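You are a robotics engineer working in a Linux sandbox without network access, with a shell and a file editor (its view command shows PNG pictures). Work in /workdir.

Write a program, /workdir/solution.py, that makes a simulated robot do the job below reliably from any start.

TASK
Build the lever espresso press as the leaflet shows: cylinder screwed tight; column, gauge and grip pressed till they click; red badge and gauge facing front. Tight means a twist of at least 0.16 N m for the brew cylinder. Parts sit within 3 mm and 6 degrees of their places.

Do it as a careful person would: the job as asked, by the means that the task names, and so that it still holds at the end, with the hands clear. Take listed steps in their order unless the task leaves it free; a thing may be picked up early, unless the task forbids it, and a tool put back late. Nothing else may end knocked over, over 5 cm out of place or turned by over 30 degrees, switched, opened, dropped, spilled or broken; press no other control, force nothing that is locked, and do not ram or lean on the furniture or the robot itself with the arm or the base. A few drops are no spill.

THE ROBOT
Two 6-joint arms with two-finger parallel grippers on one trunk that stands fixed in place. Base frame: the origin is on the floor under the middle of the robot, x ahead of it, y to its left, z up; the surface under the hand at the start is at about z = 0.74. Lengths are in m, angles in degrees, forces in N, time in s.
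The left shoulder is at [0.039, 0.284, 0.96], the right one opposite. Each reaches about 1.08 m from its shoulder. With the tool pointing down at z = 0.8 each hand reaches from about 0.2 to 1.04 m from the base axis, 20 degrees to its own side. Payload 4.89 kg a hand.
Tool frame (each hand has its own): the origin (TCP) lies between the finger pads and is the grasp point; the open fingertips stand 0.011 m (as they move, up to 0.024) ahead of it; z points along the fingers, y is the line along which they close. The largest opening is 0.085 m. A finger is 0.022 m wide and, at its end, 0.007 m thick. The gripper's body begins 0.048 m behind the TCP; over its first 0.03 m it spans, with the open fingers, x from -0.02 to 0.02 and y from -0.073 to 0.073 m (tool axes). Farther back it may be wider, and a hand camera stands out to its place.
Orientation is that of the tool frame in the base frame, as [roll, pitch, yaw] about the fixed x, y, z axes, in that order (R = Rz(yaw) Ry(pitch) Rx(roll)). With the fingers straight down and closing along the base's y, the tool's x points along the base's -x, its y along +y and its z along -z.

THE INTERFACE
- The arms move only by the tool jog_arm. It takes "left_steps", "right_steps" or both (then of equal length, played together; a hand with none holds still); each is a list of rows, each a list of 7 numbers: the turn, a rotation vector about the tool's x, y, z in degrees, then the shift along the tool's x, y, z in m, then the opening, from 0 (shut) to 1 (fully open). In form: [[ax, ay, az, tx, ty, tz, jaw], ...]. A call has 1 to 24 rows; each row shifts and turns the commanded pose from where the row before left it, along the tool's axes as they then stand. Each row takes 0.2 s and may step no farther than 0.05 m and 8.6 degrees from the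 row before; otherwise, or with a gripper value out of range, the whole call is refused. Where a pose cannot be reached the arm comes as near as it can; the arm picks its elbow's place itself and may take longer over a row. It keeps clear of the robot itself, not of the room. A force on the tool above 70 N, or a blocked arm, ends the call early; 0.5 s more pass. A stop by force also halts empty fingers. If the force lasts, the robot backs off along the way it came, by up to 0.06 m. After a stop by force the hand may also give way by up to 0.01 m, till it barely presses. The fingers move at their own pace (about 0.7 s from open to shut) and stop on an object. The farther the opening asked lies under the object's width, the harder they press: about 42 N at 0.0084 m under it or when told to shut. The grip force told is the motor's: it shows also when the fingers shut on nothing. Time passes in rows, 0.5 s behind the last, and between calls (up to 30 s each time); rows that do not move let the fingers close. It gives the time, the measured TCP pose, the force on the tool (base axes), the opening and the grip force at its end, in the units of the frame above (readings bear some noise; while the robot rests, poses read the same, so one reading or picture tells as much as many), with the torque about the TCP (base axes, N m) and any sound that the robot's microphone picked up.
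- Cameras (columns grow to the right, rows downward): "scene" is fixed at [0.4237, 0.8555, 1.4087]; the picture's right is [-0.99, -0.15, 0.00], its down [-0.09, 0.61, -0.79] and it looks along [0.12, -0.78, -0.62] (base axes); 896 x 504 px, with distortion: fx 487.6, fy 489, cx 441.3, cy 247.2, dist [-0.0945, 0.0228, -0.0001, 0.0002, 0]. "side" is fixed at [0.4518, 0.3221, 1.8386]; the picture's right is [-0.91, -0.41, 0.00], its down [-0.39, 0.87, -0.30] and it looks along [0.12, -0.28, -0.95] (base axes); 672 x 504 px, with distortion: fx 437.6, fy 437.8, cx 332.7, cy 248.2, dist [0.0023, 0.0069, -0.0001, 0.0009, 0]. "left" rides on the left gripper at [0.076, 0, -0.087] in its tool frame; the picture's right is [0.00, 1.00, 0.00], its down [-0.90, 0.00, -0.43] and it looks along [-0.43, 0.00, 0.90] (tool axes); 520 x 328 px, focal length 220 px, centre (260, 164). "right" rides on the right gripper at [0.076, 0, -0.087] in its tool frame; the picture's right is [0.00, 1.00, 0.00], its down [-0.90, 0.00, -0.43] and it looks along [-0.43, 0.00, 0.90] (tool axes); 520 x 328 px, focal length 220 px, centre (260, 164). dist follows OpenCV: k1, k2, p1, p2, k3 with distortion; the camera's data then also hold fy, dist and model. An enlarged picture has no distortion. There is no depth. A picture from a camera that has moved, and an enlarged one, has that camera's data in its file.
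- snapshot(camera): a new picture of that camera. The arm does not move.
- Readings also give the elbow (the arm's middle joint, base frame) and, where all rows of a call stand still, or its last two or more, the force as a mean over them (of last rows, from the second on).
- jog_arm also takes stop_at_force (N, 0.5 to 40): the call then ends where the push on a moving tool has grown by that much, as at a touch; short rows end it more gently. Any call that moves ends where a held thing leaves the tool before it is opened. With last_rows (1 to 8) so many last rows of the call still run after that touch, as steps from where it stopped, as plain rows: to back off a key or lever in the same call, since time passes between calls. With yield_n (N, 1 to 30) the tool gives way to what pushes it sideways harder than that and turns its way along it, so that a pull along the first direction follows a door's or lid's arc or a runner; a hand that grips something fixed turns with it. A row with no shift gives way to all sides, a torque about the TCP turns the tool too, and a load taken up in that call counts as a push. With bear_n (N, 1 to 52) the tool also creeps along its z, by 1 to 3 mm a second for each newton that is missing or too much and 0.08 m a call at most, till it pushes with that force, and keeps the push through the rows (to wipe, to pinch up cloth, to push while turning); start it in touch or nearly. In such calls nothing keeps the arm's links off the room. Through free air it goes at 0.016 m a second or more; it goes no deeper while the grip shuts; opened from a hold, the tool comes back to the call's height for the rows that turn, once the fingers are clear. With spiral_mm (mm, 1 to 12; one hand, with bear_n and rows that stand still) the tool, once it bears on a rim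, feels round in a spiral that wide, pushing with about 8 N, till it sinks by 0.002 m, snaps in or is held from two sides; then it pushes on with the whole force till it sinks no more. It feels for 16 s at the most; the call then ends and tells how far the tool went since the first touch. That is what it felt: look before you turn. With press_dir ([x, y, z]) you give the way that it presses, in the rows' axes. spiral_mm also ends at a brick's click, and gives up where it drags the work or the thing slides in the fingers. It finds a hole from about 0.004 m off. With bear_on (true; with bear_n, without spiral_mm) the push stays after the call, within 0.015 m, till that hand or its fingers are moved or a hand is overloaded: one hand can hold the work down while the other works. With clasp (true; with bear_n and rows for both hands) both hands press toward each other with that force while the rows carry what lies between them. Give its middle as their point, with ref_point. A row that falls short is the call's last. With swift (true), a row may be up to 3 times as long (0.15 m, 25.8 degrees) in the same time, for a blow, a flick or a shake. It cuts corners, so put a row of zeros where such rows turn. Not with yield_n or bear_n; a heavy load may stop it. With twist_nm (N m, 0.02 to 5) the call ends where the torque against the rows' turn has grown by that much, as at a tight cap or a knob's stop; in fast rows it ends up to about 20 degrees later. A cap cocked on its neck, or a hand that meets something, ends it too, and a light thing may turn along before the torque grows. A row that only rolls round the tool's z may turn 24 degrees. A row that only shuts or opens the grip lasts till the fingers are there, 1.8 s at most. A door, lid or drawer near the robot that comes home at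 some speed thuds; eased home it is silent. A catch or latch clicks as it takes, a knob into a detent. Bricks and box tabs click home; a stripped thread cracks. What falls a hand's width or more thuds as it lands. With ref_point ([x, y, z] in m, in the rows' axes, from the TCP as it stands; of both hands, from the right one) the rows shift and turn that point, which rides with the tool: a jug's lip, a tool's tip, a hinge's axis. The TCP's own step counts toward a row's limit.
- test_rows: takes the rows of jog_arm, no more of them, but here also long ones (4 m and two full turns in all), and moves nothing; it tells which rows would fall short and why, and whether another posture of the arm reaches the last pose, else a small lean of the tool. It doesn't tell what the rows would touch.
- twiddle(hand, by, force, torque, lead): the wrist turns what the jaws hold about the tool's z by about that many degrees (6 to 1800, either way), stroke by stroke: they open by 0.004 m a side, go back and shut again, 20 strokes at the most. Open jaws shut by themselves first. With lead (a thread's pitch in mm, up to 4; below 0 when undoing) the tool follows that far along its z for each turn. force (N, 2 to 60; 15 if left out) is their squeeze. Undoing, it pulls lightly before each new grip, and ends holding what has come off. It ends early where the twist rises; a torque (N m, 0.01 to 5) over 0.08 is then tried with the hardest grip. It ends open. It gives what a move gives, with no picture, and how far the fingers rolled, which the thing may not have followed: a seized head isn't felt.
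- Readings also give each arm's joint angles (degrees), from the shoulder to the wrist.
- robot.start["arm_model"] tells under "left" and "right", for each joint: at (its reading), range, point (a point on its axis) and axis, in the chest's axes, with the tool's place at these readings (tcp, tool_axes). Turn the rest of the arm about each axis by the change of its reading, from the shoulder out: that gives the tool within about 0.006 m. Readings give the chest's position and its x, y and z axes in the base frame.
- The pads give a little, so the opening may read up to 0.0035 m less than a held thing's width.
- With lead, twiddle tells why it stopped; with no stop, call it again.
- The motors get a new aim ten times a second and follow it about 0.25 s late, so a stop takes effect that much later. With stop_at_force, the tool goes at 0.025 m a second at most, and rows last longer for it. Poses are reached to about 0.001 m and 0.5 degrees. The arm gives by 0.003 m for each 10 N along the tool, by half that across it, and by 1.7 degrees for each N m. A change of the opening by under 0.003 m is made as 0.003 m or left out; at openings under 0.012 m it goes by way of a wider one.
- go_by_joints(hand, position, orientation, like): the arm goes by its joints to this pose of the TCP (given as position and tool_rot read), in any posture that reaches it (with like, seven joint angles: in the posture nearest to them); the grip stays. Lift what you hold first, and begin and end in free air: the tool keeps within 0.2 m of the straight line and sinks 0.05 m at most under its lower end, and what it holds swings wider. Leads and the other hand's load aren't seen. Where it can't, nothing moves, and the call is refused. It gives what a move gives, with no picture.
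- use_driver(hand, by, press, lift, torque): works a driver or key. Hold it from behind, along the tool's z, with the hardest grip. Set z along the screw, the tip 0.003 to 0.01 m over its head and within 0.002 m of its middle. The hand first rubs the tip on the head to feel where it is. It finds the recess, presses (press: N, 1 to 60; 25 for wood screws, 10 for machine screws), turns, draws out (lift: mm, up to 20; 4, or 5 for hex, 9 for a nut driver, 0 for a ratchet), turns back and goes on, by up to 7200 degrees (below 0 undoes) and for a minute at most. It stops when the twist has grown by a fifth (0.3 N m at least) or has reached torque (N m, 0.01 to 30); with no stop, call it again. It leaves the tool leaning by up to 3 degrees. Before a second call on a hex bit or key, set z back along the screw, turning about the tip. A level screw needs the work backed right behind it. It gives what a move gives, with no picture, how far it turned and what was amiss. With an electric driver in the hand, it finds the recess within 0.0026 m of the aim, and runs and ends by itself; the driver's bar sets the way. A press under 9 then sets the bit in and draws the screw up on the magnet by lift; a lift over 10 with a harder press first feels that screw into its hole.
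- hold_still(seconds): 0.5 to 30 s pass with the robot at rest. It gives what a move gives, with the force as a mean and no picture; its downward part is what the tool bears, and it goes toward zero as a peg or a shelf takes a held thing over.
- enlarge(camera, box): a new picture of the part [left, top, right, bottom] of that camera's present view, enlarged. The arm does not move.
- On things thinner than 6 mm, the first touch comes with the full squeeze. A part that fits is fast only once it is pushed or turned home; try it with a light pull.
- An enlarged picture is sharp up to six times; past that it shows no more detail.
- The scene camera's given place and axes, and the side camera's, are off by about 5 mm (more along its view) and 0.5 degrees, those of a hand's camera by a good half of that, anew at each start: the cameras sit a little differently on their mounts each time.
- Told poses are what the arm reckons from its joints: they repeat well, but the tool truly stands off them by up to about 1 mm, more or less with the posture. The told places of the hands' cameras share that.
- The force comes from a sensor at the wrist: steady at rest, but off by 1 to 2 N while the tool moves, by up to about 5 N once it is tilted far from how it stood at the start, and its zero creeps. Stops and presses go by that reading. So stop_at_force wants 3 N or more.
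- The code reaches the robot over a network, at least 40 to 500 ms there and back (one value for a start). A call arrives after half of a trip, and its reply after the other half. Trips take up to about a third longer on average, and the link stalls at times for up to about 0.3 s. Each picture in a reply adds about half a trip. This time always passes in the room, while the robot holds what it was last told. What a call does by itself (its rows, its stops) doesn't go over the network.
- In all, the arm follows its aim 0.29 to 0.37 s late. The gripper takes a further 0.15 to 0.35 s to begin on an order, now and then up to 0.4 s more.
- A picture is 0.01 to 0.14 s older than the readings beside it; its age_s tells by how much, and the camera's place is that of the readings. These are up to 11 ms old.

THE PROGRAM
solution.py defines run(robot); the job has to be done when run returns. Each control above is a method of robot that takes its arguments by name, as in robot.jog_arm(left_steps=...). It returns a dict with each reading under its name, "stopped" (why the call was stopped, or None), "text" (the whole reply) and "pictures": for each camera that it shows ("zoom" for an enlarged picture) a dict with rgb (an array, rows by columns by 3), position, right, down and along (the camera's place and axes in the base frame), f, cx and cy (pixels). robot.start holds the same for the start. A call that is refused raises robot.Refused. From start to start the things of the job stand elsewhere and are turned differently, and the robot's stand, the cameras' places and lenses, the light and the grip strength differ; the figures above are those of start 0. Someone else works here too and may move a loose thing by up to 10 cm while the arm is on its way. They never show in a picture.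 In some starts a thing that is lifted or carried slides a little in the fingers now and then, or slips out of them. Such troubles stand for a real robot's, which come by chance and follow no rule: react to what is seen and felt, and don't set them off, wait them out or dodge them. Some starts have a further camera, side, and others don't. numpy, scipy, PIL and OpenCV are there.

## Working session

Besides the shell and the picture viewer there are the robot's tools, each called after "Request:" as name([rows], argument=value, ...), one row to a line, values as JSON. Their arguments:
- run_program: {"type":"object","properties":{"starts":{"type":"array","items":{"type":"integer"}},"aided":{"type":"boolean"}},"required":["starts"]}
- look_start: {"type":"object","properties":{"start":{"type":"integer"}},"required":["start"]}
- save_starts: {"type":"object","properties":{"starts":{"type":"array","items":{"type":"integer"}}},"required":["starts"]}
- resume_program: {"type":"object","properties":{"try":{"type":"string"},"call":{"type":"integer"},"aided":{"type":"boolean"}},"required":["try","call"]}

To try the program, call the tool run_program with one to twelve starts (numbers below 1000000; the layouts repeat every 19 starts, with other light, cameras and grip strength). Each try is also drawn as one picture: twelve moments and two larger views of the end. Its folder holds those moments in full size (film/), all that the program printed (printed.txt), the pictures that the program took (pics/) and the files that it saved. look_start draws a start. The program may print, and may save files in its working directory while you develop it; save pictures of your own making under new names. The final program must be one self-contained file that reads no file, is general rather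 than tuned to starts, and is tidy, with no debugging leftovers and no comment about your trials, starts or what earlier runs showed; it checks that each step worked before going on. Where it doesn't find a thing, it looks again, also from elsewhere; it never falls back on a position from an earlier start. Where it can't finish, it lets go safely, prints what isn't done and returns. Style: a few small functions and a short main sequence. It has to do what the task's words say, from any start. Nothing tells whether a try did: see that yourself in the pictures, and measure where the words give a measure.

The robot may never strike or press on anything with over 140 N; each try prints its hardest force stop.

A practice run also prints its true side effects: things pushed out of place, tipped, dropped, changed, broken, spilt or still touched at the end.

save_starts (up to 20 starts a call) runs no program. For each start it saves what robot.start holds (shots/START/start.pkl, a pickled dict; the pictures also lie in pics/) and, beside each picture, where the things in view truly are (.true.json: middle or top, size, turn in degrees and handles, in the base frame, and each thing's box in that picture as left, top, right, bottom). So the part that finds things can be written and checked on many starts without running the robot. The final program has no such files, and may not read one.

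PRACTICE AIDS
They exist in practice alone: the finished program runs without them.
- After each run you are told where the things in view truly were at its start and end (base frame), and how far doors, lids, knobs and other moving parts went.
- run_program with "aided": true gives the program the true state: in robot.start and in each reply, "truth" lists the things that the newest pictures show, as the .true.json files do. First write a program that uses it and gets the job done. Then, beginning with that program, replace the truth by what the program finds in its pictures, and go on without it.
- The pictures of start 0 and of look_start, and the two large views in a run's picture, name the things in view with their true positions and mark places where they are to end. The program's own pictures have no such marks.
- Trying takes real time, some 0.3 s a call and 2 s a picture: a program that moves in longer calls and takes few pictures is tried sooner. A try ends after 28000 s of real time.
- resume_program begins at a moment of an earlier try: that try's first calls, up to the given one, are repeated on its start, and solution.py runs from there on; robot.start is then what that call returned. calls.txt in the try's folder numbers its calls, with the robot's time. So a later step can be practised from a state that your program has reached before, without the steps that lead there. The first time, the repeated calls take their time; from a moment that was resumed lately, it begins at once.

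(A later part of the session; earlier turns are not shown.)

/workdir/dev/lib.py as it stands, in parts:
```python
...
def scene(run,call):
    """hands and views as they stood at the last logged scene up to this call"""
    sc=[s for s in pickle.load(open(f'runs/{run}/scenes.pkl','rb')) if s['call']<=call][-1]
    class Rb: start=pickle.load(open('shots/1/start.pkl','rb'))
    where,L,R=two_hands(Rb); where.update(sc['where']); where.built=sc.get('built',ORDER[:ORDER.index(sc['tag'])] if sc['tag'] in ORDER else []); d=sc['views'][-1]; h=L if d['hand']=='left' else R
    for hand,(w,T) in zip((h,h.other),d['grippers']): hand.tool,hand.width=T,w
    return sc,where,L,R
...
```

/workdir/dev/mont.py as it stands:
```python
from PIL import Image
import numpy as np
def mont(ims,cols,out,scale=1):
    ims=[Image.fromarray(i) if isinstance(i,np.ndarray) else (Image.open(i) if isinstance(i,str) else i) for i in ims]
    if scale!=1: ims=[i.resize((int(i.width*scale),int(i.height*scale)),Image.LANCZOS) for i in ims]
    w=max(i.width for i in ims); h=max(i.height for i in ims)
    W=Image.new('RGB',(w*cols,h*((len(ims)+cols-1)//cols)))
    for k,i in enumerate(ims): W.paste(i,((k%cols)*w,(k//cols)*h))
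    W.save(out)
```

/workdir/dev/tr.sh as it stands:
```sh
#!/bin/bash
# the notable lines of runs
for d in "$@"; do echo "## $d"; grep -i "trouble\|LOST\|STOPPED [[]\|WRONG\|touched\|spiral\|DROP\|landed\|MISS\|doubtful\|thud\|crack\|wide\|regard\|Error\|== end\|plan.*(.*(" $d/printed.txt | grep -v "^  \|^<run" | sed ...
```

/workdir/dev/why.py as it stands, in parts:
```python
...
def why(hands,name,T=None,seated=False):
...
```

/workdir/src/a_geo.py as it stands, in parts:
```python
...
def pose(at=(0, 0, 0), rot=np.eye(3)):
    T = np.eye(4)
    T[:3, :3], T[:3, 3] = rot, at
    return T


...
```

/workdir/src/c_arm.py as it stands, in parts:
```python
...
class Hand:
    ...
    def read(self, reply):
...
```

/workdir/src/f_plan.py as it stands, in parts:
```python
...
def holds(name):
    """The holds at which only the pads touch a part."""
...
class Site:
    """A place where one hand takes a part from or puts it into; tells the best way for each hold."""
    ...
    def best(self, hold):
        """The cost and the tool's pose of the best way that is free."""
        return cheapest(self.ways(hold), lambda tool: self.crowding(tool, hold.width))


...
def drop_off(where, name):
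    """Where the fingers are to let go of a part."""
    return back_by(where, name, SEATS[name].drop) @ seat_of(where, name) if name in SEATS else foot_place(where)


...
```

Request:
run_program(starts=[31,33,34,35], aided=true)

```text
start 31: the program ran to its end; ended at 1770 s after 890 calls; force stops 0; side effects: none; picture: runs/031_start31/film.png
truly, at the start (base frame, m): press foot middle [0.595, 0.087, 0.765], turned 84.0 degrees; drip pan middle [0.427, 0.447, 0.757], turned -148.0 degrees; drip grate middle [0.361, 0.346, 0.753], turned 101.0 degrees; enamel beaker middle [0.384, 0.218, 0.774], turned -43.0 degrees; brew arm middle [0.548, 0.298, 0.766], turned -158.0 degrees; press basket middle [0.386, -0.177, 0.762], turned -29.0 degrees; shower plate middle [0.443, -0.277, 0.753], turned -101.0 degrees; heat sleeve middle [0.519, -0.108, 0.763], turned -133.0 degrees; piston middle [0.509, -0.279, 0.782], turned -179.0 degrees; lever middle [0.593, -0.227, 0.759], turned 0.0 degrees; hinge pin middle [0.647, -0.3, 0.758], turned -180.0 degrees; column middle [0.535, 0.434, 0.765], turned 138.0 degrees; brew cylinder middle [0.428, -0.359, 0.777], turned 94.0 degrees; pressure gauge middle [0.498, -0.343, 0.758], turned 154.0 degrees; lever grip middle [0.646, -0.179, 0.762], turned 0.0 degrees; lever board middle [0.536, -0.243, 0.749], turned -90.0 degrees
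truly, at the end (base frame, m): press foot middle [0.544, 0.042, 0.765], turned -90.0 degrees; drip pan middle [0.527, 0.043, 0.766], turned -90.0 degrees; drip grate middle [0.526, 0.042, 0.773], turned 90.0 degrees; enamel beaker middle [0.526, 0.043, 0.803], turned -60.0 degrees; brew arm middle [0.557, 0.026, 0.869], turned -91.0 degrees; press basket middle [0.526, 0.042, 0.858], turned -12.0 degrees; shower plate middle [0.526, 0.042, 0.873], turned -98.0 degrees; heat sleeve middle [0.526, 0.042, 0.897], turned 173.0 degrees; piston middle [0.525, 0.042, 0.911], turned -150.0 degrees; lever middle [0.532, 0.042, 0.953], turned -90.0 degrees; hinge pin middle [0.601, 0.032, 0.955], turned 8.0 degrees; column middle [0.601, 0.042, 0.863], turned -91.0 degrees; brew cylinder middle [0.526, 0.043, 0.893], turned -35.0 degrees; pressure gauge middle [0.525, -0.013, 0.892], turned -90.0 degrees; lever grip middle [0.451, 0.043, 0.951], turned -90.0 degrees; frame board middle [0.473, 0.323, 0.757], turned -99.0 degrees
, or is held from two sides
[769] lever: advance left 0.1 [ 0.2 -0.4  0.8]
[770] lever: backed [-0.4   0.11 -0.46] [-0.4 -0.1  0.1]
[775] lever: check [0.75 0.69] moved [-0.76 -0.04 -0.75] [ 0.12 -0.77 -0.94] vs truth [0.5 0.3 0.3] tilt 92
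[775] == pin clock 1540 cpu 208
[782] pin: inspect 0.67 0.72 moved [-0.46 -0.96 -0.95] [ 3.1  -1.15 -5.7 ] vs truth [-0.6 -0.1 -0.1] tilt 90
[782] pin: plan right(9,0)
[785] pin: pre-grasp 0.62 moved [-0.09 -0.08  0.1 ] [0.27 0.02 0.  ] vs truth [-0.5 -0.  -0.2] tilt 90
[792] pin: width 18.1 of 17.7 force [-0.8 -0.5  0.5]
[798] pin: line up [0.63 0.66] moved [ 0.09 -0.05  0.48] [ 0.04 -0.71 -0.  ] vs truth [ 0.4  0.9 -0.1] tilt 91
[805] pin: line up [0.63 0.66] moved [0.1  0.09 0.14] [-0.25 -0.15 -0.02] vs truth [ 0.2  0.5 -0.2] tilt 90
[811] pin: advance left 26.0 [-0.4 -1.   0.2]
[812] pin: spiral left 0.0 [-0.3 -1.2  0.1] the right tool went since the first touch: [0.0001, 0.0261, 0.0001] | stopped in row 4 (right hand): it sank and bears again, or is held from two sides
[813] pin: advance left 0.0 [-0.3 -1.5  0.3]
[821] pin: check [0.6 0.7] moved [-0.27 -0.58  0.19] [-0.65 -0.03 -0.06] vs truth [ 0.5  0.9 -0.5] tilt 92
[821] == grip clock 1632 cpu 223
[829] grip: inspect 0.73 0.60 moved [-0.22 -0.36  0.86] [ 2.19  0.01 -7.71] vs truth [-0.4 -0.   0. ] tilt 90
[829] grip: plan right(4,2)
[832] grip: pre-grasp 0.60 moved [0.07 0.26 0.01] [-0.29 -0.17 -0.03] vs truth [-0.3 -0.   0.3] tilt 90
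[837] grip: width 25.6 of 25.8 force [-0.8 -0.3  0.6]
[844] grip: line up [0.65 0.66 0.48] moved [-0.18 -0.69  0.22] [ 0.55 -0.06  0.07] vs truth [0.7 0.3 0.1] tilt 92
[851] grip: line up [0.64 0.64 0.6 ] moved [ 0.16 -0.26 -0.62] [-0.33 -0.14 -0.05] vs truth [ 0.9 -0.7 -0.5] tilt 92
[859] grip: advance left 2.4 [-1.3  0.   0.1]
[869] grip: squeeze left 2.5 [-2.9  0.   1. ] [ 4.3 -0.4 -0.2]
[870] grip: squeeze left 2.5 [-6.3  0.   1.4] [ 7.3 -0.7 -0.3]
[871] grip: squeeze left 2.4 [-9.3 -0.1  2.4] [10.9 -1.2 -0.2]
[872] grip: squeeze left 2.4 [-12.    0.    2.6] [14.5 -1.7 -0.2]
   [873] SOUND ['heard: snap']
[873] grip: squeeze left 1.4 [-13.1   0.3   3.3] [17.8 -2.5 -0.4]
[874] grip: relax [-6.1  0.   2. ] [ 7.6 -0.8 -0.3]
[884] grip: check [0.73 0.62 0.75] moved [-0.13  0.21  1.72] [ 0.14  0.36 -0.23] vs truth [ 0.7 -0.6  0.2] tilt 92
[884] == review clock 1751 cpu 233
[889] review: check [0.52 0.71] moved [-0.36 -1.09 -0.18] [-0.58 -0.12  0.1 ] vs truth [-0.4 -0.2 -0.2] tilt 0
The press is built.
[889] == end clock 1763 cpu 235

start 33: the program ran to its end; ended at 1892 s after 831 calls; force stops 0; side effects: none; picture: runs/031_start33/film.png
truly, at the start (base frame, m): press foot middle [0.577, 0.017, 0.765], turned 106.0 degrees; drip pan middle [0.503, 0.446, 0.757], turned -120.0 degrees; drip grate middle [0.472, 0.334, 0.753], turned -90.0 degrees; enamel beaker middle [0.491, 0.233, 0.774], turned 116.0 degrees; brew arm middle [0.616, 0.284, 0.766], turned -90.0 degrees; press basket middle [0.42, -0.124, 0.76], turned -94.0 degrees; shower plate middle [0.422, -0.2, 0.753], turned 81.0 degrees; heat sleeve middle [0.551, -0.189, 0.764], turned -93.0 degrees; piston middle [0.567, -0.3, 0.782], turned -131.0 degrees; lever middle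 [0.615, -0.265, 0.759], turned -3.0 degrees; hinge pin middle [0.663, -0.342, 0.758], turned 177.0 degrees; column middle [0.689, 0.383, 0.766], turned -175.0 degrees; brew cylinder middle [0.427, -0.349, 0.777], turned -32.0 degrees; pressure gauge middle [0.511, -0.36, 0.758], turned -171.0 degrees; lever grip middle [0.67, -0.221, 0.762], turned -3.0 degrees; lever board middle [0.556, -0.278, 0.749], turned -93.0 degrees
truly, at the end (base frame, m): press foot middle [0.549, 0.028, 0.765], turned -90.0 degrees; drip pan middle [0.532, 0.028, 0.766], turned -90.0 degrees; drip grate middle [0.531, 0.027, 0.773], turned -90.0 degrees; enamel beaker middle [0.531, 0.027, 0.803], turned 89.0 degrees; brew arm middle [0.562, 0.011, 0.869], turned -89.0 degrees; press basket middle [0.532, 0.027, 0.858], turned -93.0 degrees; shower plate middle [0.532, 0.027, 0.874], turned 107.0 degrees; heat sleeve middle [0.53, 0.027, 0.897], turned -77.0 degrees; piston middle [0.53, 0.027, 0.911], turned -95.0 degrees; lever middle [0.537, 0.028, 0.953], turned -90.0 degrees; hinge pin middle [0.606, 0.018, 0.955], turned 9.0 degrees; column middle [0.606, 0.028, 0.863], turned -89.0 degrees; brew cylinder middle [0.531, 0.027, 0.893], turned -160.0 degrees; pressure gauge middle [0.532, -0.029, 0.892], turned -89.0 degrees; lever grip middle [0.456, 0.028, 0.951], turned -90.0 degrees; lever board middle [0.556, -0.278, 0.749], turned -93.0 degrees
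  0.4]
[709] lever: backed [-0.4   0.58  0.05] [-0.9 -0.6 -0.1]
[714] lever: check [0.76 0.68] moved [-0.51 -0.22 -0.54] [0.   0.29 2.63] vs truth [ 0.2 -0.3  0.6] tilt 92
[714] == pin clock 1628 cpu 202
[723] pin: inspect 0.68 0.64 moved [-1.23 -0.75 -0.26] [  1.23  -1.81 -12.81] vs truth [-0.1  0.9 -0.8] tilt 90
[723] pin: plan right(8,0)
[726] pin: pre-grasp 0.72 moved [ 0.29  0.32 -0.57] [ 0.07 -0.29 -0.01] vs truth [-0.4  0.3 -0.5] tilt 90
[733] pin: width 18.0 of 17.7 force [-0.4  0.3  0.7]
[740] pin: line up [0.67 0.7 ] moved [-0.86  0.73 -0.46] [-0.74  0.8  -0.03] vs truth [-0.3 -0.1  0.2] tilt 90
[747] pin: line up [0.64 0.7 ] moved [0.25 0.24 0.29] [-0.93 -0.38 -0.02] vs truth [0.4 0.1 0.1] tilt 89
[753] pin: advance left 27.2 [ 0.1 -2.   0.5]
[754] pin: spiral left 0.1 [ 0.1 -2.4  1. ] the right tool went since the first touch: [-0.0003, 0.0271, 0.001] | stopped in row 4 (right hand): it sank and bears again, or is held from two sides
[755] pin: advance left 0.1 [ 0.2 -2.4  0.4]
[760] pin: check [0.76 0.7 ] moved [ 0.32 -0.27 -0.17] [-0.53 -1.07 -0.01] vs truth [-0.  -0.1 -0.3] tilt 92
[760] == grip clock 1727 cpu 210
[768] grip: inspect 0.83 0.61 moved [ 0.6  -1.96 -0.24] [ 1.12  0.04 16.24] vs truth [ 0.1  1.1 -1.1] tilt 90
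[768] grip: plan right(2,3)
[772] grip: pre-grasp 0.65 moved [0.03 0.82 0.09] [-0.29 -0.34 -0.04] vs truth [-0.   1.  -0.3] tilt 90
[779] grip: width 25.7 of 25.8 force [-0.1 -0.1  0.7]
[786] grip: line up [0.77 0.7  0.57] moved [0.6  1.65 0.36] [ 0.34  0.14 -0.16] vs truth [-0.5  0.5  1. ] tilt 92
[792] grip: line up [0.83 0.73 0.64] moved [-0.32 -0.21 -0.04] [-0.12 -0.11 -0.23] vs truth [-0.5  0.4  0.6] tilt 91
[800] grip: advance left 3.1 [-2.  -0.6  0.3]
[809] grip: squeeze left 2.9 [-5.1 -0.6  0.5] [2.5 2.1 0.2]
[810] grip: squeeze left 2.9 [-5.9 -0.6  0.7] [6.9 0.9 0. ]
[811] grip: squeeze left 2.9 [-10.8  -0.4   1.3] [12.1 -0.3  0.2]
[812] grip: squeeze left 2.9 [-12.8  -0.8   1.6] [12.6 -0.5  0. ]
[813] grip: squeeze left 2.9 [-14.8  -0.7   1.6] [17.1 -2.   0. ]
   [814] SOUND ['heard: snap']
[814] grip: squeeze left 1.9 [-16.   -1.1   3.3] [19.8 -1.   0.3]
[815] grip: relax [-9.6 -0.3  1.7] [12.4 -0.4  0.6]
[825] grip: check [0.67 0.62 0.81] moved [-0.13 -0.05  1.98] [ 0.04  0.03 -0.01] vs truth [ 0.5 -0.4  0.8] tilt 92
[825] == review clock 1871 cpu 220
[830] review: check [0.47 0.56] moved [ 0.81 -0.02 -0.18] [ 0.84 -0.17  0.32] vs truth [ 0.7 -0.1 -0.2] tilt 0
The press is built.
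[830] == end clock 1884 cpu 222

start 34: the program ran to its end; ended at 1414 s after 726 calls; force stops 70, the hardest at 117 N; side effects: none; picture: runs/031_start34/film.png
truly, at the start (base frame, m): press foot middle [0.586, 0.027, 0.765], turned -87.0 degrees; drip pan middle [0.438, 0.44, 0.757], turned -8.0 degrees; drip grate middle [0.522, 0.407, 0.753], turned -19.0 degrees; enamel beaker middle [0.414, 0.286, 0.774], turned 165.0 degrees; brew arm middle [0.569, 0.196, 0.767], turned 117.0 degrees; press basket middle [0.65, -0.366, 0.76], turned 52.0 degrees; shower plate middle [0.468, -0.224, 0.753], turned -87.0 degrees; heat sleeve middle [0.554, -0.137, 0.764], turned -87.0 degrees; piston middle [0.552, -0.207, 0.782], turned -1.0 degrees; lever middle [0.625, -0.206, 0.759], turned 3.0 degrees; hinge pin middle [0.681, -0.277, 0.758], turned -177.0 degrees; column middle [0.678, 0.366, 0.765], turned 103.0 degrees; brew cylinder middle [0.484, -0.353, 0.777], turned -75.0 degrees; pressure gauge middle [0.581, -0.284, 0.758], turned 46.0 degrees; lever grip middle [0.676, -0.156, 0.762], turned 3.0 degrees; lever board middle [0.568, -0.224, 0.749], turned -87.0 degrees
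truly, at the end (base frame, m): press foot middle [0.548, 0.034, 0.765], turned -90.0 degrees; drip pan middle [0.531, 0.034, 0.766], turned -90.0 degrees; drip grate middle [0.532, 0.034, 0.773], turned -90.0 degrees; enamel beaker middle [0.532, 0.034, 0.803], turned 136.0 degrees; brew arm middle [0.561, 0.018, 0.869], turned -90.0 degrees; press basket middle [0.557, 0.277, 0.764], turned -174.0 degrees; shower plate middle [0.468, -0.224, 0.753], turned -87.0 degrees; heat sleeve middle [0.554, -0.137, 0.764], turned -87.0 degrees; piston middle [0.552, -0.207, 0.782], turned -1.0 degrees; lever middle [0.625, -0.206, 0.759], turned 3.0 degrees; hinge pin middle [0.681, -0.277, 0.758], turned -177.0 degrees; column middle [0.605, 0.034, 0.863], turned -90.0 degrees; brew cylinder middle [0.484, -0.353, 0.777], turned -75.0 degrees; pressure gauge middle [0.581, -0.284, 0.758], turned 46.0 degrees; lever grip middle [0.676, -0.156, 0.762], turned 3.0 degrees; frame board middle [0.538, 0.32, 0.757], turned -92.0 degrees
the first touch: [0.0, -0.003, 0.0] | stops so far: 56, the hardest at 117 N
[624] basket: advance left 40.6 [0.4 1.9 1. ]
Trouble: the basket did not go in.
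[630] basket: inspect 0.61 0.61 moved [ 0.33 -0.19  0.  ] [ 0.    0.   -0.05] vs truth [-0.1 -0.2 -0. ] tilt 0
[635] basket: regard 0.71 moved [-0.07 -0.49 -0.09] [-0.89 -0.14 -3.59] vs truth [0.1 0.5 0. ] tilt 3
[635] basket: plan left(87,88)
[640] basket: line up [0.59 0.73] moved [0.48 0.5  0.06] [0.07 0.17 0.16] vs truth [-0.2 -0.2  0.1] tilt 1
[647] basket: line up [0.57 0.74] moved [-0.5   0.12  0.22] [0.16 0.02 0.09] vs truth [-0.  -0.1  0.5] tilt 1
[654] basket: line up [0.62 0.73] moved [-0.04 -0.08 -0.13] [0.13 0.15 0.09] vs truth [ 0.1 -0.   0.5] tilt 2
[660] basket: advance left 40.7 [1.2 0.8 5.5]
[661] basket: spiral left 40.8 [2.2 2.  3.4] the left tool went since the first touch: [0.0001, -0.0029, 0.0] | stops so far: 63, the hardest at 117 N
[662] basket: advance left 40.7 [ 0.7  1.5 -0.1]
Trouble: the basket did not go in.
[668] basket: inspect 0.61 0.64 moved [ 0.17 -0.22 -0.01] [0.   0.   0.02] vs truth [-0.2 -0.1 -0. ] tilt 0
[673] basket: regard 0.72 moved [ 0.21  0.01 -0.37] [-0.32 -0.04 -0.79] vs truth [ 0.1  0.6 -0.2] tilt 2
[673] basket: plan left(87,87)
[678] basket: line up [0.58 0.74] moved [-0.31  0.35  0.26] [0.17 0.05 0.12] vs truth [0.  0.2 0.2] tilt 1
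[685] basket: line up [0.63 0.75] moved [ 0.56 -0.45 -0.07] [ 0.19 -0.5   0.07] vs truth [ 0.2 -0.1  0.2] tilt 1
[692] basket: line up [0.61 0.73] moved [-0.14  0.09  0.07] [0.04 0.21 0.06] vs truth [-0.1 -0.1  0.3] tilt 2
[698] basket: advance left 40.7 [ 0.3 -1.1  4.4]
[699] basket: spiral left 40.5 [2.4 0.1 3.1] the left tool went since the first touch: [0.0001, -0.0029, 0.0] | stops so far: 70, the hardest at 117 N
[700] basket: advance left 40.7 [ 0.5  2.  -1. ]
Trouble: the basket did not go in.
Traceback (most recent call last):
  File "solution.py", line 1859, in run
    build_up_to(hands, name)
    ~~~~~~~~~~~^^^^^^^^^^^^^
  File "solution.py", line 1822, in build_up_to
    raise Trouble(f'gave up after {len(troubles)} tries')
<run_path>.Trouble: gave up after 10 tries
Stopped: gave up after 10 tries. Not done: basket, plate, cylinder, sleeve, piston, gauge, lever, pin, grip.
[700] == end clock 1366 cpu 235
[701] basket: plan left(87,59) right(59,30)
[710] basket: pre-grasp 0.69 moved [-0.52 -0.81 -0.06] [-0.73  0.02  0.  ] vs truth [ 0.8 -0.   0.1] tilt 31
[717] basket: width 48.4 of 49.4 force [ 1.6 -1.3 -3.1]

start 35: the program ran to its end; ended at 1798 s after 823 calls; force stops 0; side effects: none; picture: runs/031_start35/film.png
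truly, at the start (base frame, m): press foot middle [0.575, 0.025, 0.765], turned -86.0 degrees; drip pan middle [0.405, 0.354, 0.757], turned 63.0 degrees; drip grate middle [0.512, 0.231, 0.753], turned 78.0 degrees; enamel beaker middle [0.404, 0.199, 0.774], turned 124.0 degrees; brew arm middle [0.66, 0.197, 0.766], turned 30.0 degrees; press basket middle [0.426, -0.162, 0.764], turned -90.0 degrees; shower plate middle [0.374, -0.246, 0.75], turned 116.0 degrees; heat sleeve middle [0.508, -0.125, 0.764], turned 117.0 degrees; piston middle [0.528, -0.263, 0.782], turned -9.0 degrees; lever middle [0.584, -0.236, 0.759], turned 0.0 degrees; hinge pin middle [0.636, -0.311, 0.758], turned 180.0 degrees; column middle [0.644, 0.393, 0.766], turned -13.0 degrees; brew cylinder middle [0.435, -0.353, 0.777], turned -91.0 degrees; pressure gauge middle [0.525, -0.37, 0.758], turned 93.0 degrees; lever grip middle [0.637, -0.19, 0.762], turned 0.0 degrees; lever board middle [0.526, -0.252, 0.749], turned -90.0 degrees
truly, at the end (base frame, m): press foot middle [0.542, 0.025, 0.765], turned -90.0 degrees; drip pan middle [0.524, 0.025, 0.766], turned 90.0 degrees; drip grate middle [0.523, 0.025, 0.773], turned 90.0 degrees; enamel beaker middle [0.523, 0.026, 0.803], turned 115.0 degrees; brew arm middle [0.555, 0.009, 0.869], turned -90.0 degrees; press basket middle [0.525, 0.025, 0.859], turned -71.0 degrees; shower plate middle [0.525, 0.025, 0.874], turned -124.0 degrees; heat sleeve middle [0.523, 0.025, 0.897], turned 124.0 degrees; piston middle [0.523, 0.025, 0.911], turned 20.0 degrees; lever middle [0.53, 0.024, 0.953], turned -90.0 degrees; hinge pin middle [0.6, 0.015, 0.955], turned 170.0 degrees; column middle [0.599, 0.025, 0.863], turned -90.0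 degrees; brew cylinder middle [0.524, 0.025, 0.893], turned 143.0 degrees; pressure gauge middle [0.524, -0.031, 0.892], turned -90.0 degrees; lever grip middle [0.449, 0.024, 0.951], turned -90.0 degrees; lever board middle [0.526, -0.252, 0.749], turned -90.0 degrees
[695] lever: spiral left -0.3 [-0.6 -0.3  1.7] the right tool went since the first touch: [0.0007, 0.0013, -0.0224] | stopped in row 4 (right hand): it sank and bears again, or is held from two sides
[696] lever: advance left -0.3 [-0.5 -0.4  3.4]
[697] lever: backed [-0.63 -0.56 -0.05] [-0.7 -0.1  4.2]
[703] lever: check [0.75 0.77] moved [ 0.57  0.45 -0.89] [-0.06  0.6   2.27] vs truth [ 0.4 -0.3 -0.1] tilt 92
[703] == pin clock 1540 cpu 196
[712] pin: inspect 0.67 0.64 moved [-2.08 -2.3  -1.41] [ 4.6   0.7  -0.59] vs truth [ 0.9  0.7 -0.7] tilt 90
[712] pin: plan right(0,0)
[716] pin: pre-grasp 0.62 moved [0.8  0.15 0.54] [ 0.29 -0.27  0.  ] vs truth [ 0.1  1.2 -0.5] tilt 90
[723] pin: width 17.7 of 17.7 force [0.2 0.1 1.8]
[729] pin: line up [0.71 0.72] moved [ 0.49 -0.73 -0.59] [ 0.98 -0.51 -0.15] vs truth [-0.1  0.4 -0.1] tilt 90
[736] pin: line up [0.66 0.72] moved [ 0.2   0.05 -0.25] [ 0.14  0.03 -0.05] vs truth [-0.2  1.  -0.5] tilt 91
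[744] pin: advance left -0.1 [-0.5 -1.9  1.6]
[752] pin: check [0.69 0.75] moved [-0.04 -0.56  0.05] [-1.    0.84  0.18] vs truth [-1.2  0.8 -0.5] tilt 92
[752] == grip clock 1641 cpu 205
[761] grip: inspect 0.75 0.61 moved [-0.16  0.5   0.83] [ 2.06 -0.09 -1.55] vs truth [-0.3  1.  -0.1] tilt 90
[761] grip: plan right(1,3)
[764] grip: pre-grasp 0.72 moved [ 0.01  0.09 -0.25] [-0.19  0.03 -0.02] vs truth [-0.3  1.3 -0.1] tilt 90
[768] grip: width 25.5 of 25.8 force [-0.6 -0.7  1.6]
[775] grip: line up [0.77 0.7  0.62] moved [-0.4   0.67  0.67] [0.41 0.21 0.14] vs truth [-0.3 -0.1  1. ] tilt 92
[782] grip: line up [0.76 0.73 0.64] moved [-0.08 -0.33 -0.06] [ 0.06 -0.03  0.16] vs truth [0.2 0.4 0.6] tilt 92
[790] grip: advance left 2.9 [-1.5 -0.2  0.8]
[799] grip: squeeze left 2.7 [-3.2 -0.1  1.1] [ 3.  -2.5 -1.6]
[800] grip: squeeze left 2.6 [-6.4  0.1  2.2] [ 6.6 -3.9 -1.6]
[801] grip: squeeze left 2.6 [-9.5  0.4  2.3] [10.1 -5.1 -1.5]
[802] grip: squeeze left 2.5 [-12.    0.2   2.7] [13.6 -5.8 -1.6]
[803] grip: squeeze left 2.5 [-12.2   0.2   2.8] [17.1 -4.4 -1.6]
   [804] SOUND ['heard: snap']
[804] grip: squeeze left 1.8 [-15.2   0.3   3.7] [20.3 -5.3 -1.5]
[805] grip: relax [-5.9  0.6  2.2] [10.  -5.2 -1.5]
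[817] grip: check [0.74 0.68 0.88] moved [ 0.49 -0.16  1.35] [ 0.07  0.36 -0.06] vs truth [0.7 0.4 0.2] tilt 92
[817] == review clock 1777 cpu 216
[822] review: check [0.63 0.78] moved [-0.46  0.74 -0.21] [-0.45  0.34  0.16] vs truth [-0.4 -0.1 -0.3] tilt 0
The press is built.
[822] == end clock 1790 cpu 218
```

```bash
cd /workdir && W=150 bash dev/tr.sh runs/031_start3[135]; grep "basket:\|Trouble" runs/031_start34/printed.txt | head -30 | cut -c1-220; ls runs/031_start34 | grep basket | head -20
```

```text
## runs/031_start31
[57] explore: doubtful ['basket']
[78] foot: LOST at [ 0.56 -0.01  0.84] width 11.2 stopped in row 13 (left hand): the held thing left the tool
Trouble: the foot slipped out of the fingers.
[102] foot: wide vs truth [-88.1  10.7  -0. ] tilt 0
[369] arm: spiral left -0.5 [ 0.5  1.6 -2.7] : [0.0001, -0.0001, 0.0] SANK
[634] gauge: plan right(0,45) left(45,1)
[719] lever: spiral left 0.5 [-2.2 -3.4  3.7] : [-0.0031, -0.0017, -0.0004]
Trouble: the lever does not sit right.
[768] lever: spiral left 0.1 [ 0.1 -0.5  0.7] : [0.0004, 0.0014, -0.0221] SANK
[812] pin: spiral left 0.0 [-0.3 -1.2  0.1] : [0.0001, 0.0261, 0.0001] SANK
[889] == end clock 1763 cpu 235
## runs/031_start33
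[57] explore: doubtful ['pan']
[78] foot: LOST at [0.65 0.04 0.77] width 32.5 stopped in row 8 (right hand): the held thing left the tool
Trouble: the foot slipped out of the fingers.
[181] grate: spiral left 0.4 [-0.2  0.8  1.2] : [-0.0008, -0.0019, -0.0042] SANK
[231] column: touched (np.float64(0.0008396446495976919), np.float64(0.14952816667318108))
Trouble: the column or its seat is not where it should be.
[251] column: regard 0.75 moved [ 0.3  -4.79 -1.3 ] [-5.11 -0.02  0.09] vs truth [ 0.6 -0.3 -0. ] tilt 5
[325] arm: spiral left 33.9 [-2.5  0.5 -3. ] 
[588] gauge: plan right(0,45) left(45,1)
[631] gauge: spiral left 1.7 [0.6 2.3 0.9] : [-0.0013, -0.0005, 0.0001] SANK
Trouble: the lever is not where it was.
[707] lever: spiral left 0.6 [-0.6 -0.4  0.4] : [0.0013, 0.0008, -0.0221] SANK
[754] pin: spiral left 0.1 [ 0.1 -2.4  1. ] : [-0.0003, 0.0271, 0.001] SANK
[830] == end clock 1884 cpu 222
## runs/031_start35
[57] explore: doubtful []
WRONG gauge [ 0.54 -0.37  0.76] [0.525, -0.37, 0.758]
[156] grate: spiral left 1.4 [-0.5 -0.3  0.5] : [-0.0017, 0.0011, -0.005] SANK
[208] column: plan left(2,35) right(55,0)
[312] arm: spiral left 34.4 [-0.8 -2.7 -2.5] 
Trouble: the basket is not where it was.
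[605] gauge: plan right(0,45) left(45,15)
[695] lever: spiral left -0.3 [-0.6 -0.3  1.7] : [0.0007, 0.0013, -0.0224] SANK
[822] == end clock 1790 cpu 218
[309] basket: inspect 0.64 0.55 moved [ 0.27  0.14 -0.06] [0.16 0.41 3.15] vs truth [-0.4 -0.1  0.8] tilt 17
[309] basket: plan right(7,53) left(52,89)
[312] basket: pre-grasp 0.67 moved [-0.44  0.29 -0.21] [-0.    0.15  0.01] vs truth [-0.3 -0.6  0.5] tilt 17
[316] basket: width 48.8 of 49.4 force [ 0.6 -0.2  0. ]
[323] basket: pre-grasp 0.73 moved [ 0.23  0.27 -0.26] [ 0.14  0.08 -0.  ] vs truth [-0.2  0.4  0.7] tilt 38
[326] basket: width 30.8 of 31 force [0.2 1.8 0.9]
[335] basket: line up [0.63 0.74] moved [ 1.11 -0.54 -0.07] [-0.2  -0.42  0.03] vs truth [0.1 0.3 0.4] tilt 1
[342] basket: line up [0.57 0.75] moved [-0.21  0.16 -0.12] [-0.17 -0.21  0.04] vs truth [ 0.2  0.4 -0.2] tilt 1
[349] basket: line up [0.54 0.73] moved [-0.17  0.37  0.17] [-0.31 -0.84 -0.04] vs truth [-0.9  0.6 -0.2] tilt 2
[355] basket: advance left 40.9 [2.1 0.1 6.9]
[356] basket: spiral left 40.6 [3.1 0.8 3.6] the left tool went since the first touch: [-0.0002, -0.003, 0.0] | stops so far: 7, the hardest at 114 N
[357] basket: advance left 40.6 [ 0.7  0.4 -0.2]
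Trouble: the basket did not go in.
[364] basket: inspect 0.60 0.64 moved [-0.03 -0.44 -0.03] [ 0.    0.   -0.24] vs truth [-0.1 -0.4 -0. ] tilt 0
[369] basket: regard 0.75 moved [ 0.12 -0.03 -0.46] [  0.24   0.93 -35.93] vs truth [0.3 0.1 0.1] tilt 2
[369] basket: plan left(88,89)
[374] basket: line up [0.62 0.71] moved [0.42 0.05 0.73] [ 0.67 -0.11  0.11] vs truth [ 0.2 -0.2  0.4] tilt 1
[381] basket: line up [0.63 0.74] moved [-0.13 -0.06 -0.22] [ 0.18 -0.05  0.13] vs truth [-0.4 -0.4  0. ] tilt 1
[388] basket: line up [0.61 0.75] moved [-0.83  0.25  0.16] [-0.04 -0.09  0.  ] vs truth [ 0.4 -0.6 -0.3] tilt 1
[394] basket: advance left 41.1 [ 1.2 -0.7  6.9]
[395] basket: spiral left 41.1 [2.1 2.9 3.5] the left tool went since the first touch: [0.0008, -0.003, 0.0001] | stops so far: 14, the hardest at 117 N
[396] basket: advance left 41.3 [ 1.4  0.9 -0.3]
Trouble: the basket did not go in.
[402] basket: inspect 0.62 0.65 moved [ 0.19 -0.61 -0.01] [ 0.    0.   -0.09] vs truth [-0.3 -0.4 -0. ] tilt 0
[407] basket: regard 0.75 moved [ 0.89 -0.33 -0.66] [ -0.66  -0.32 -26.67] vs truth [0.2 0.3 0.1] tilt 1
[407] basket: plan left(89,88)
[412] basket: line up [0.6  0.72] moved [ 0.27 -0.13  0.45] [ 0.11 -0.    0.02] vs truth [-0.1  0.2 -0.1] tilt 1
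[419] basket: line up [0.57 0.77] moved [-0.12  0.34  0.13] [ 0.16 -0.06  0.01] vs truth [-0.6  0.2  0.6] tilt 2
[426] basket: line up [0.59 0.77] moved [-0.17 -0.24  0.16] [0.27 0.37 0.02] vs truth [ 0.2  0.2 -0.1] tilt 2
[432] basket: advance left 41.2 [ 1.1 -0.1  7.1]
state_basket.pkl
v0309_basket_inspect.jpg
v0312_basket_pre-grasp.jpg
v0323_basket_pre-grasp.jpg
v0335_basket_line.jpg
v0342_basket_line.jpg
v0349_basket_line.jpg
v0364_basket_inspect.jpg
v0369_basket_regard.jpg
v0374_basket_line.jpg
v0381_basket_line.jpg
v0388_basket_line.jpg
v0402_basket_inspect.jpg
v0407_basket_regard.jpg
v0412_basket_line.jpg
v0419_basket_line.jpg
v0426_basket_line.jpg
v0440_basket_inspect.jpg
v0445_basket_regard.jpg
v0450_basket_line.jpg
```

```bash
cd /workdir && cat dev/why.py dev/lib.py dev/plan.py; grep -h "stopped in" runs/0*/printed.txt | sed 's/.*stopped in row [0-9]* ([a-z]* hand): //; s/[0-9.]\+/N/g' | cut -c1-100 | sort | uniq -c | sort -rn | head -20
```

```text
exec(open('dev/lib.py').read())
def staged(k,name):
    run=[r for r in RUNS if num(r)==k][0]
    truth,where,L,R,views=load(run)
    for n in built_before(name): where[n]=seat_of(where,n) if n!='foot' else foot_place(where)
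    return truth,where,L,R,views
def blocker(hand,name,tool,w):
    q,c,ok=solve_arm(hand.side,tool)
    if not ok: return 'reach'
    out=[]
    for n,T in hand.where.items():
        if n==name: continue
        b=blocks_of({n:T}); 
        r=min(clearance(hand.side,tool,w,b),*[clearance(hand.side,tool@shift(z=-back),min(w+SPREAD,85),blocks_of({n:shift(z=-4)@T if n in('table',*BOARDS) else T})) for back in(0,15,40)])
        if r<.0003: out.append(f'{n}{r*1000:.1f}')
    return ','.join(out)
def why(hands,name,T=None,seated=False):
    where=hands[0].where; T=where[name] if T is None else T
    print(name,apply(T,SHAPES[name].middle),'up',T[2,:3],'zaxis',T[:3,2])
    for hand in hands:
        S=Site(hand,name,T,seated); ok=[]; bad=[]
        for h in holds(name):
            c,P=S.best(h)
            d=f"{'XY'[int(abs(h.pose[1,1])>.8)]}{'+-'[int(h.pose[:2,1].sum()<0)]}{apply(h.pose,Z*.02)[2]*1000:.0f}/{np.degrees(np.arctan2(h.pose[:2,2].sum(),-h.pose[2,2])):.0f}"
            if P is not None: ok.append(f'{d}:{c:.1f}')
            elif S.ways(h)[0][0]<2.6: bad.append(f'{d}:'+';'.join(dict.fromkeys(blocker(hand,name,P,h.width) for c,P in S.ways(h)[:24:6])))
        print(' ',hand.name,'OK',*ok[:12],'| BAD',*bad[:6])
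if __name__=='__main__':
  for a in sys.argv[1:]:
    k,name=a.split(':'); truth,where,L,R,views=staged(int(k),name); why((L,R),name)
import sys,glob,os
sys.path.insert(0,'dev')
from mont import mont
exec(''.join(open(f).read() for f in sorted(glob.glob('src/*.py')))+open('dev/dbg.py').read())
np.set_printoptions(suppress=True,precision=2,linewidth=180)
def raw(run):
    truth,log=pickle.load(open(f'{run}/data.pkl','rb'))
    where,L,R,views=replay(log)
    for h in(L,R): h.table_colour=np.median(np.log(np.vstack([v.rgb.reshape(-1,3)[::50] for v in views if v.hand is h and v.tag=='survey'])+4.),0).astype(np.float32)
    return truth,where,L,R,views
def load(run):
    truth,where,L,R,views=raw(run)
    w,L.mount,R.mount=pickle.load(open('dev/gt.pkl','rb'))[run]; where.update(w)
    return truth,where,L,R,views
num=lambda r:int(r.split('start')[1])
RUNS=sorted([*glob.glob('runs/021_*'),*glob.glob('runs/022_*'),'runs/010_start1'],key=lambda r:num(r)%19)
def ortho(views,z=TABLE,low=(0.1,-0.85),high=(1.3,0.8),cell=0.003):
    size=np.rint(np.subtract(high,low)/cell).astype(int); acc=np.zeros((*size,4))
    cells=np.dstack([*(np.indices(size)*cell+np.array(low)[:,None,None]),np.full(size,z)])
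    for v in views:
        uv=v.pixels(apply(inv(v.camera),cells)).astype(np.float32); m=v.inside(uv,5)[...,None]
        acc+=np.dstack([cv2.remap(v.rgb,uv,None,cv2.INTER_LINEAR),np.ones(size)])*m
    return (acc[...,:3]/np.maximum(acc[...,3:],1)).astype(np.uint8)[::-1,::-1]
def scene(run,call):
    """hands and views as they stood at the last logged scene up to this call"""
    sc=[s for s in pickle.load(open(f'runs/{run}/scenes.pkl','rb')) if s['call']<=call][-1]
    class Rb: start=pickle.load(open('shots/1/start.pkl','rb'))
    where,L,R=two_hands(Rb); where.update(sc['where']); where.built=sc.get('built',ORDER[:ORDER.index(sc['tag'])] if sc['tag'] in ORDER else []); d=sc['views'][-1]; h=L if d['hand']=='left' else R
    for hand,(w,T) in zip((h,h.other),d['grippers']): hand.tool,hand.width=T,w
    return sc,where,L,R
def rooms(hand,tool,jaw):
    out={n:clearance(hand.side,tool,jaw,blocks_of({n:T})) for n,T in hand.where.items() if n!=hand.held}
    out['other']=clearance(hand.side,tool,jaw,arm_blocks(hand.other.side,hand.other.tool,hand.other.width))
    return ' '.join(f'{n}:{r*1000:.1f}' for n,r in sorted(out.items(),key=lambda a:a[1])[:3])
exec(open('dev/lib.py').read())
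only=[int(a) for a in sys.argv[2:]]
say=lambda p:(''.join(f"{l.hand.name[0]}({angle(l.start[:3,2],-Z):.0f},{angle(l.end[:3,2],-Z):.0f})" for l in p) if p else 'NONE')
for run in RUNS[int(sys.argv[1])::2] if not only else [r for r in RUNS if num(r) in only]:
    truth,where,L,R,views=load(run); out=[]; del views
    for name in ORDER:
        t0=time.time(); goal=drop_off(where,name)
        if in_the_way(where,name): out.append(f'{name} under {in_the_way(where,name)}')
        p=plan((L,R),name,goal,name!='foot')
        if not p or len(p)>1 and name!='gauge' or angle(p[0].start[:3,2],-Z)>20 and name!='arm' or time.time()-t0>6: out.append(f"{name[:4]}:"+say(p)+(f"[{time.time()-t0:.0f}s]" if time.time()-t0>6 else ''))
        if not p:
            t0=time.time()
            for P in free_places(where,name):
                a=plan((L,R),name,shift(z=3)@P,False); b=a and plan((L,R),name,goal,True,P)
                if b: out.append(f'via{P[:2,3]} {say(a)} {say(b)} [{time.time()-t0:.0f}s]'); break
        where[name]=seat_of(where,name) if name!='foot' else goal
        where.built.append(name)
    print(num(run),*out,flush=True)
    108 force
     34 it sank and bears again, or is held from two sides
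     29 the torque grew by the amount asked
     14 the held thing left the tool
      5 the force on the tool changed by as much as was asked; the commanded pose now lies on the row's line
      3 the force on the tool passed its limit at N N (the readings are from after the stop)
      3 the arm was blocked (forearm on something outside); the commanded pose is now the measured one
      2 it sank and bears again, or is held from two sides; the commanded pose is now the measured one
```

View /workdir/runs/031_start34/v0309_basket_inspect.jpg

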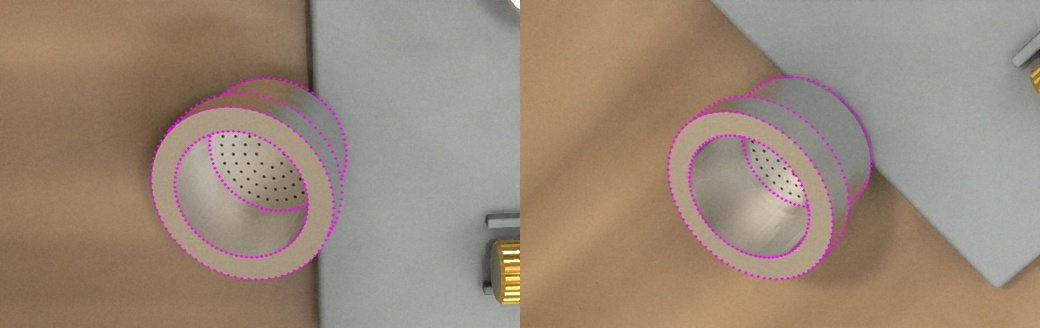

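```bash
cd /workdir && export OMP_NUM_THREADS=1 OPENBLAS_NUM_THREADS=1 && cat > dev/t.py <<'P'
exec(open('dev/why.py').read().split("if __name__")[0])
sc,where,L,R=scene('031_start34',309)
name='basket'
why((L,R),name); why((L,R),name,drop_off(where,name),True)
for h in holds(name): 
    print(np.round(h.pose[:3,3]*1000),np.round(h.pose[:3,2],2),h.width,h.cost,*[f'{Site(hand,name,where[name]).best(h)[0]:.1f} {Site(hand,name,drop_off(where,name),True).best(h)[0]:.1f} |' for hand in (L,R)])
P
python3 dev/t.py
```

```text
basket [ 0.65 -0.37  0.76] up [ 0.23 -0.19  0.96] zaxis [ 0.02 -0.29  0.96]
  left OK X+21/30:8.5 X-21/30:8.2 X+22/45:6.2 X-22/45:5.9 | BAD X+24/75:foot-3.0,arm-71.0,column-75.5,sleeve-3.8;reach X-24/75:table-5.1,foot-3.0,lever board-4.4,arm-71.0,column-75.5,grip-6.4,lever-2.2,sleeve-3.8;table-40.6,lever board-49.6,cylinder-18.4,sleeve-2.0,plate-58.9,piston-26.5;reach X-25/90:table-58.1,foot-75.9,lever board-67.1,arm-71.0,beaker-43.8,column-67.9,grate-43.1,pan-44.4,lever-15.2,sleeve-69.4;reach
  right OK X+25/15:0.1 X-25/15:0.1 X+21/30:0.2 X-21/30:0.1 X+22/45:0.4 X-22/45:0.4 X+23/60:0.8 X-23/60:0.9 X+24/75:1.4 | BAD X+25/0:table-26.2 X-25/0:table-26.2 X-24/75:table-5.9,lever board-4.4,lever-5.6;table-1000.0,leaflet-1000.0,foot-1000.0,frame board-1000.0,lever board-1000.0,arm-1000.0,beaker-1000.0,cylinder-1000.0,column-1000.0,grate-1000.0,pan-1000.0,grip-1000.0,lever-1000.0,sleeve-1000.0,plate-1000.0,piston-1000.0,gauge-1000.0,pin-1000.0;reach X+25/90:lever board-4.4,grip-5.2,lever-1.3;table-1000.0,leaflet-1000.0,foot-1000.0,frame board-1000.0,lever board-1000.0,arm-1000.0,beaker-1000.0,cylinder-1000.0,column-1000.0,grate-1000.0,pan-1000.0,grip-1000.0,lever-1000.0,sleeve-1000.0,plate-1000.0,piston-1000.0,gauge-1000.0,pin-1000.0;reach;table-119.5 X-25/90:table-14.9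,lever board-4.5,grip-7.9,lever-1.4;table-1000.0,leaflet-1000.0,foot-1000.0,frame board-1000.0,lever board-1000.0,arm-1000.0,beaker-1000.0,cylinder-1000.0,column-1000.0,grate-1000.0,pan-1000.0,grip-1000.0,lever-1000.0,sleeve-1000.0,plate-1000.0,piston-1000.0,gauge-1000.0,pin-1000.0;reach;table-119.5
basket [0.53 0.03 0.86] up [0.   0.02 1.  ] zaxis [-0.02  0.    1.  ]
  left OK X+25/0:0.2 X-25/0:0.2 X+16/-90:8.2 X+16/-90:8.2 | BAD X+25/15:arm-2.3;arm-2.3,column-10.1 X-25/15:arm-2.3;arm-2.3,column-8.1;arm-2.3,column-3.7 X+21/30:arm-7.4,column-4.2;arm-7.4;arm-7.4,column-12.0 X-21/30:arm-6.7;arm-6.7,column-10.1 X+22/45:arm-7.9,column-11.6;arm-7.9;arm-7.9,column-11.8 X-22/45:arm-7.8;arm-7.8,column-11.9
  right OK X+25/0:0.2 X-25/0:0.2 X+16/-90:8.2 X+16/-90:8.2 | BAD X+25/15:arm-2.3,column-3.6;arm-2.3,column-4.2;arm-2.3,column-3.3;arm-2.3,column-0.2 X-25/15:arm-2.3;arm-2.3,column-4.1 X+21/30:arm-7.4,column-7.4;arm-7.4;arm-7.4,column-12.0 X-21/30:arm-6.7;arm-6.7,column-3.4;arm-6.7,column-11.3;arm-6.7,column-5.1 X+22/45:arm-7.9,column-12.7;arm-7.9 X-22/45:arm-7.8;arm-7.8,column-12.3;arm-7.8,column-12.2
[ 0.  0. 45.] [ 0.  0. -1.] 49.4 0 inf 0.2 | inf 0.2 |
[ 0.  0. 45.] [ 0.  0. -1.] 49.4 0 inf 0.2 | inf 0.2 |
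[ 0. -5. 45.] [ 0.    0.26 -0.97] 49.4 0 inf inf | 0.1 inf |
[ 0. -5. 45.] [ 0.    0.26 -0.97] 49.4 0 inf inf | 0.1 inf |
[ 0. -8. 39.] [ 0.    0.5  -0.87] 49.4 0 8.5 inf | 0.2 inf |
[ 0. -8. 39.] [ 0.    0.5  -0.87] 49.4 0 8.2 inf | 0.1 inf |
[  0. -11.  36.] [ 0.    0.71 -0.71] 49.4 0 6.2 inf | 0.4 inf |
[  0. -11.  36.] [ 0.    0.71 -0.71] 49.4 0 5.9 inf | 0.4 inf |
[  0. -14.  33.] [ 0.    0.87 -0.5 ] 49.4 0 inf inf | 0.8 inf |
[  0. -14.  33.] [ 0.    0.87 -0.5 ] 49.4 0 inf inf | 0.9 inf |
[  0. -15.  29.] [ 0.    0.97 -0.26] 49.4 0 inf inf | 1.4 inf |
[  0. -15.  29.] [ 0.    0.97 -0.26] 49.4 0 inf inf | inf inf |
[  0. -16.  25.] [ 0.  1. -0.] 49.4 0 inf inf | inf inf |
[  0. -16.  25.] [ 0.  1. -0.] 49.4 0 inf inf | inf inf |
[ 0. -8. -5.] [0.   0.5  0.87] 41.2 8 inf inf | inf inf |
[ 0. -8. -5.] [0.   0.5  0.87] 41.2 8 inf inf | inf inf |
[ 0. -4. -6.] [0.   0.26 0.97] 41.2 8 inf inf | inf inf |
[ 0. -4. -6.] [0.   0.26 0.97] 41.2 8 inf inf | inf inf |
[ 0. -0. -7.] [0. 0. 1.] 41.2 8 inf inf | inf inf |
[ 0. -0. -7.] [0. 0. 1.] 41.2 8 inf inf | inf inf |
[32.  0. 16.] [-1.  0.  0.] 31 9 inf 8.2 | inf 8.2 |
[32.  0. 16.] [-1.  0.  0.] 31 9 inf 8.2 | inf 8.2 |
```

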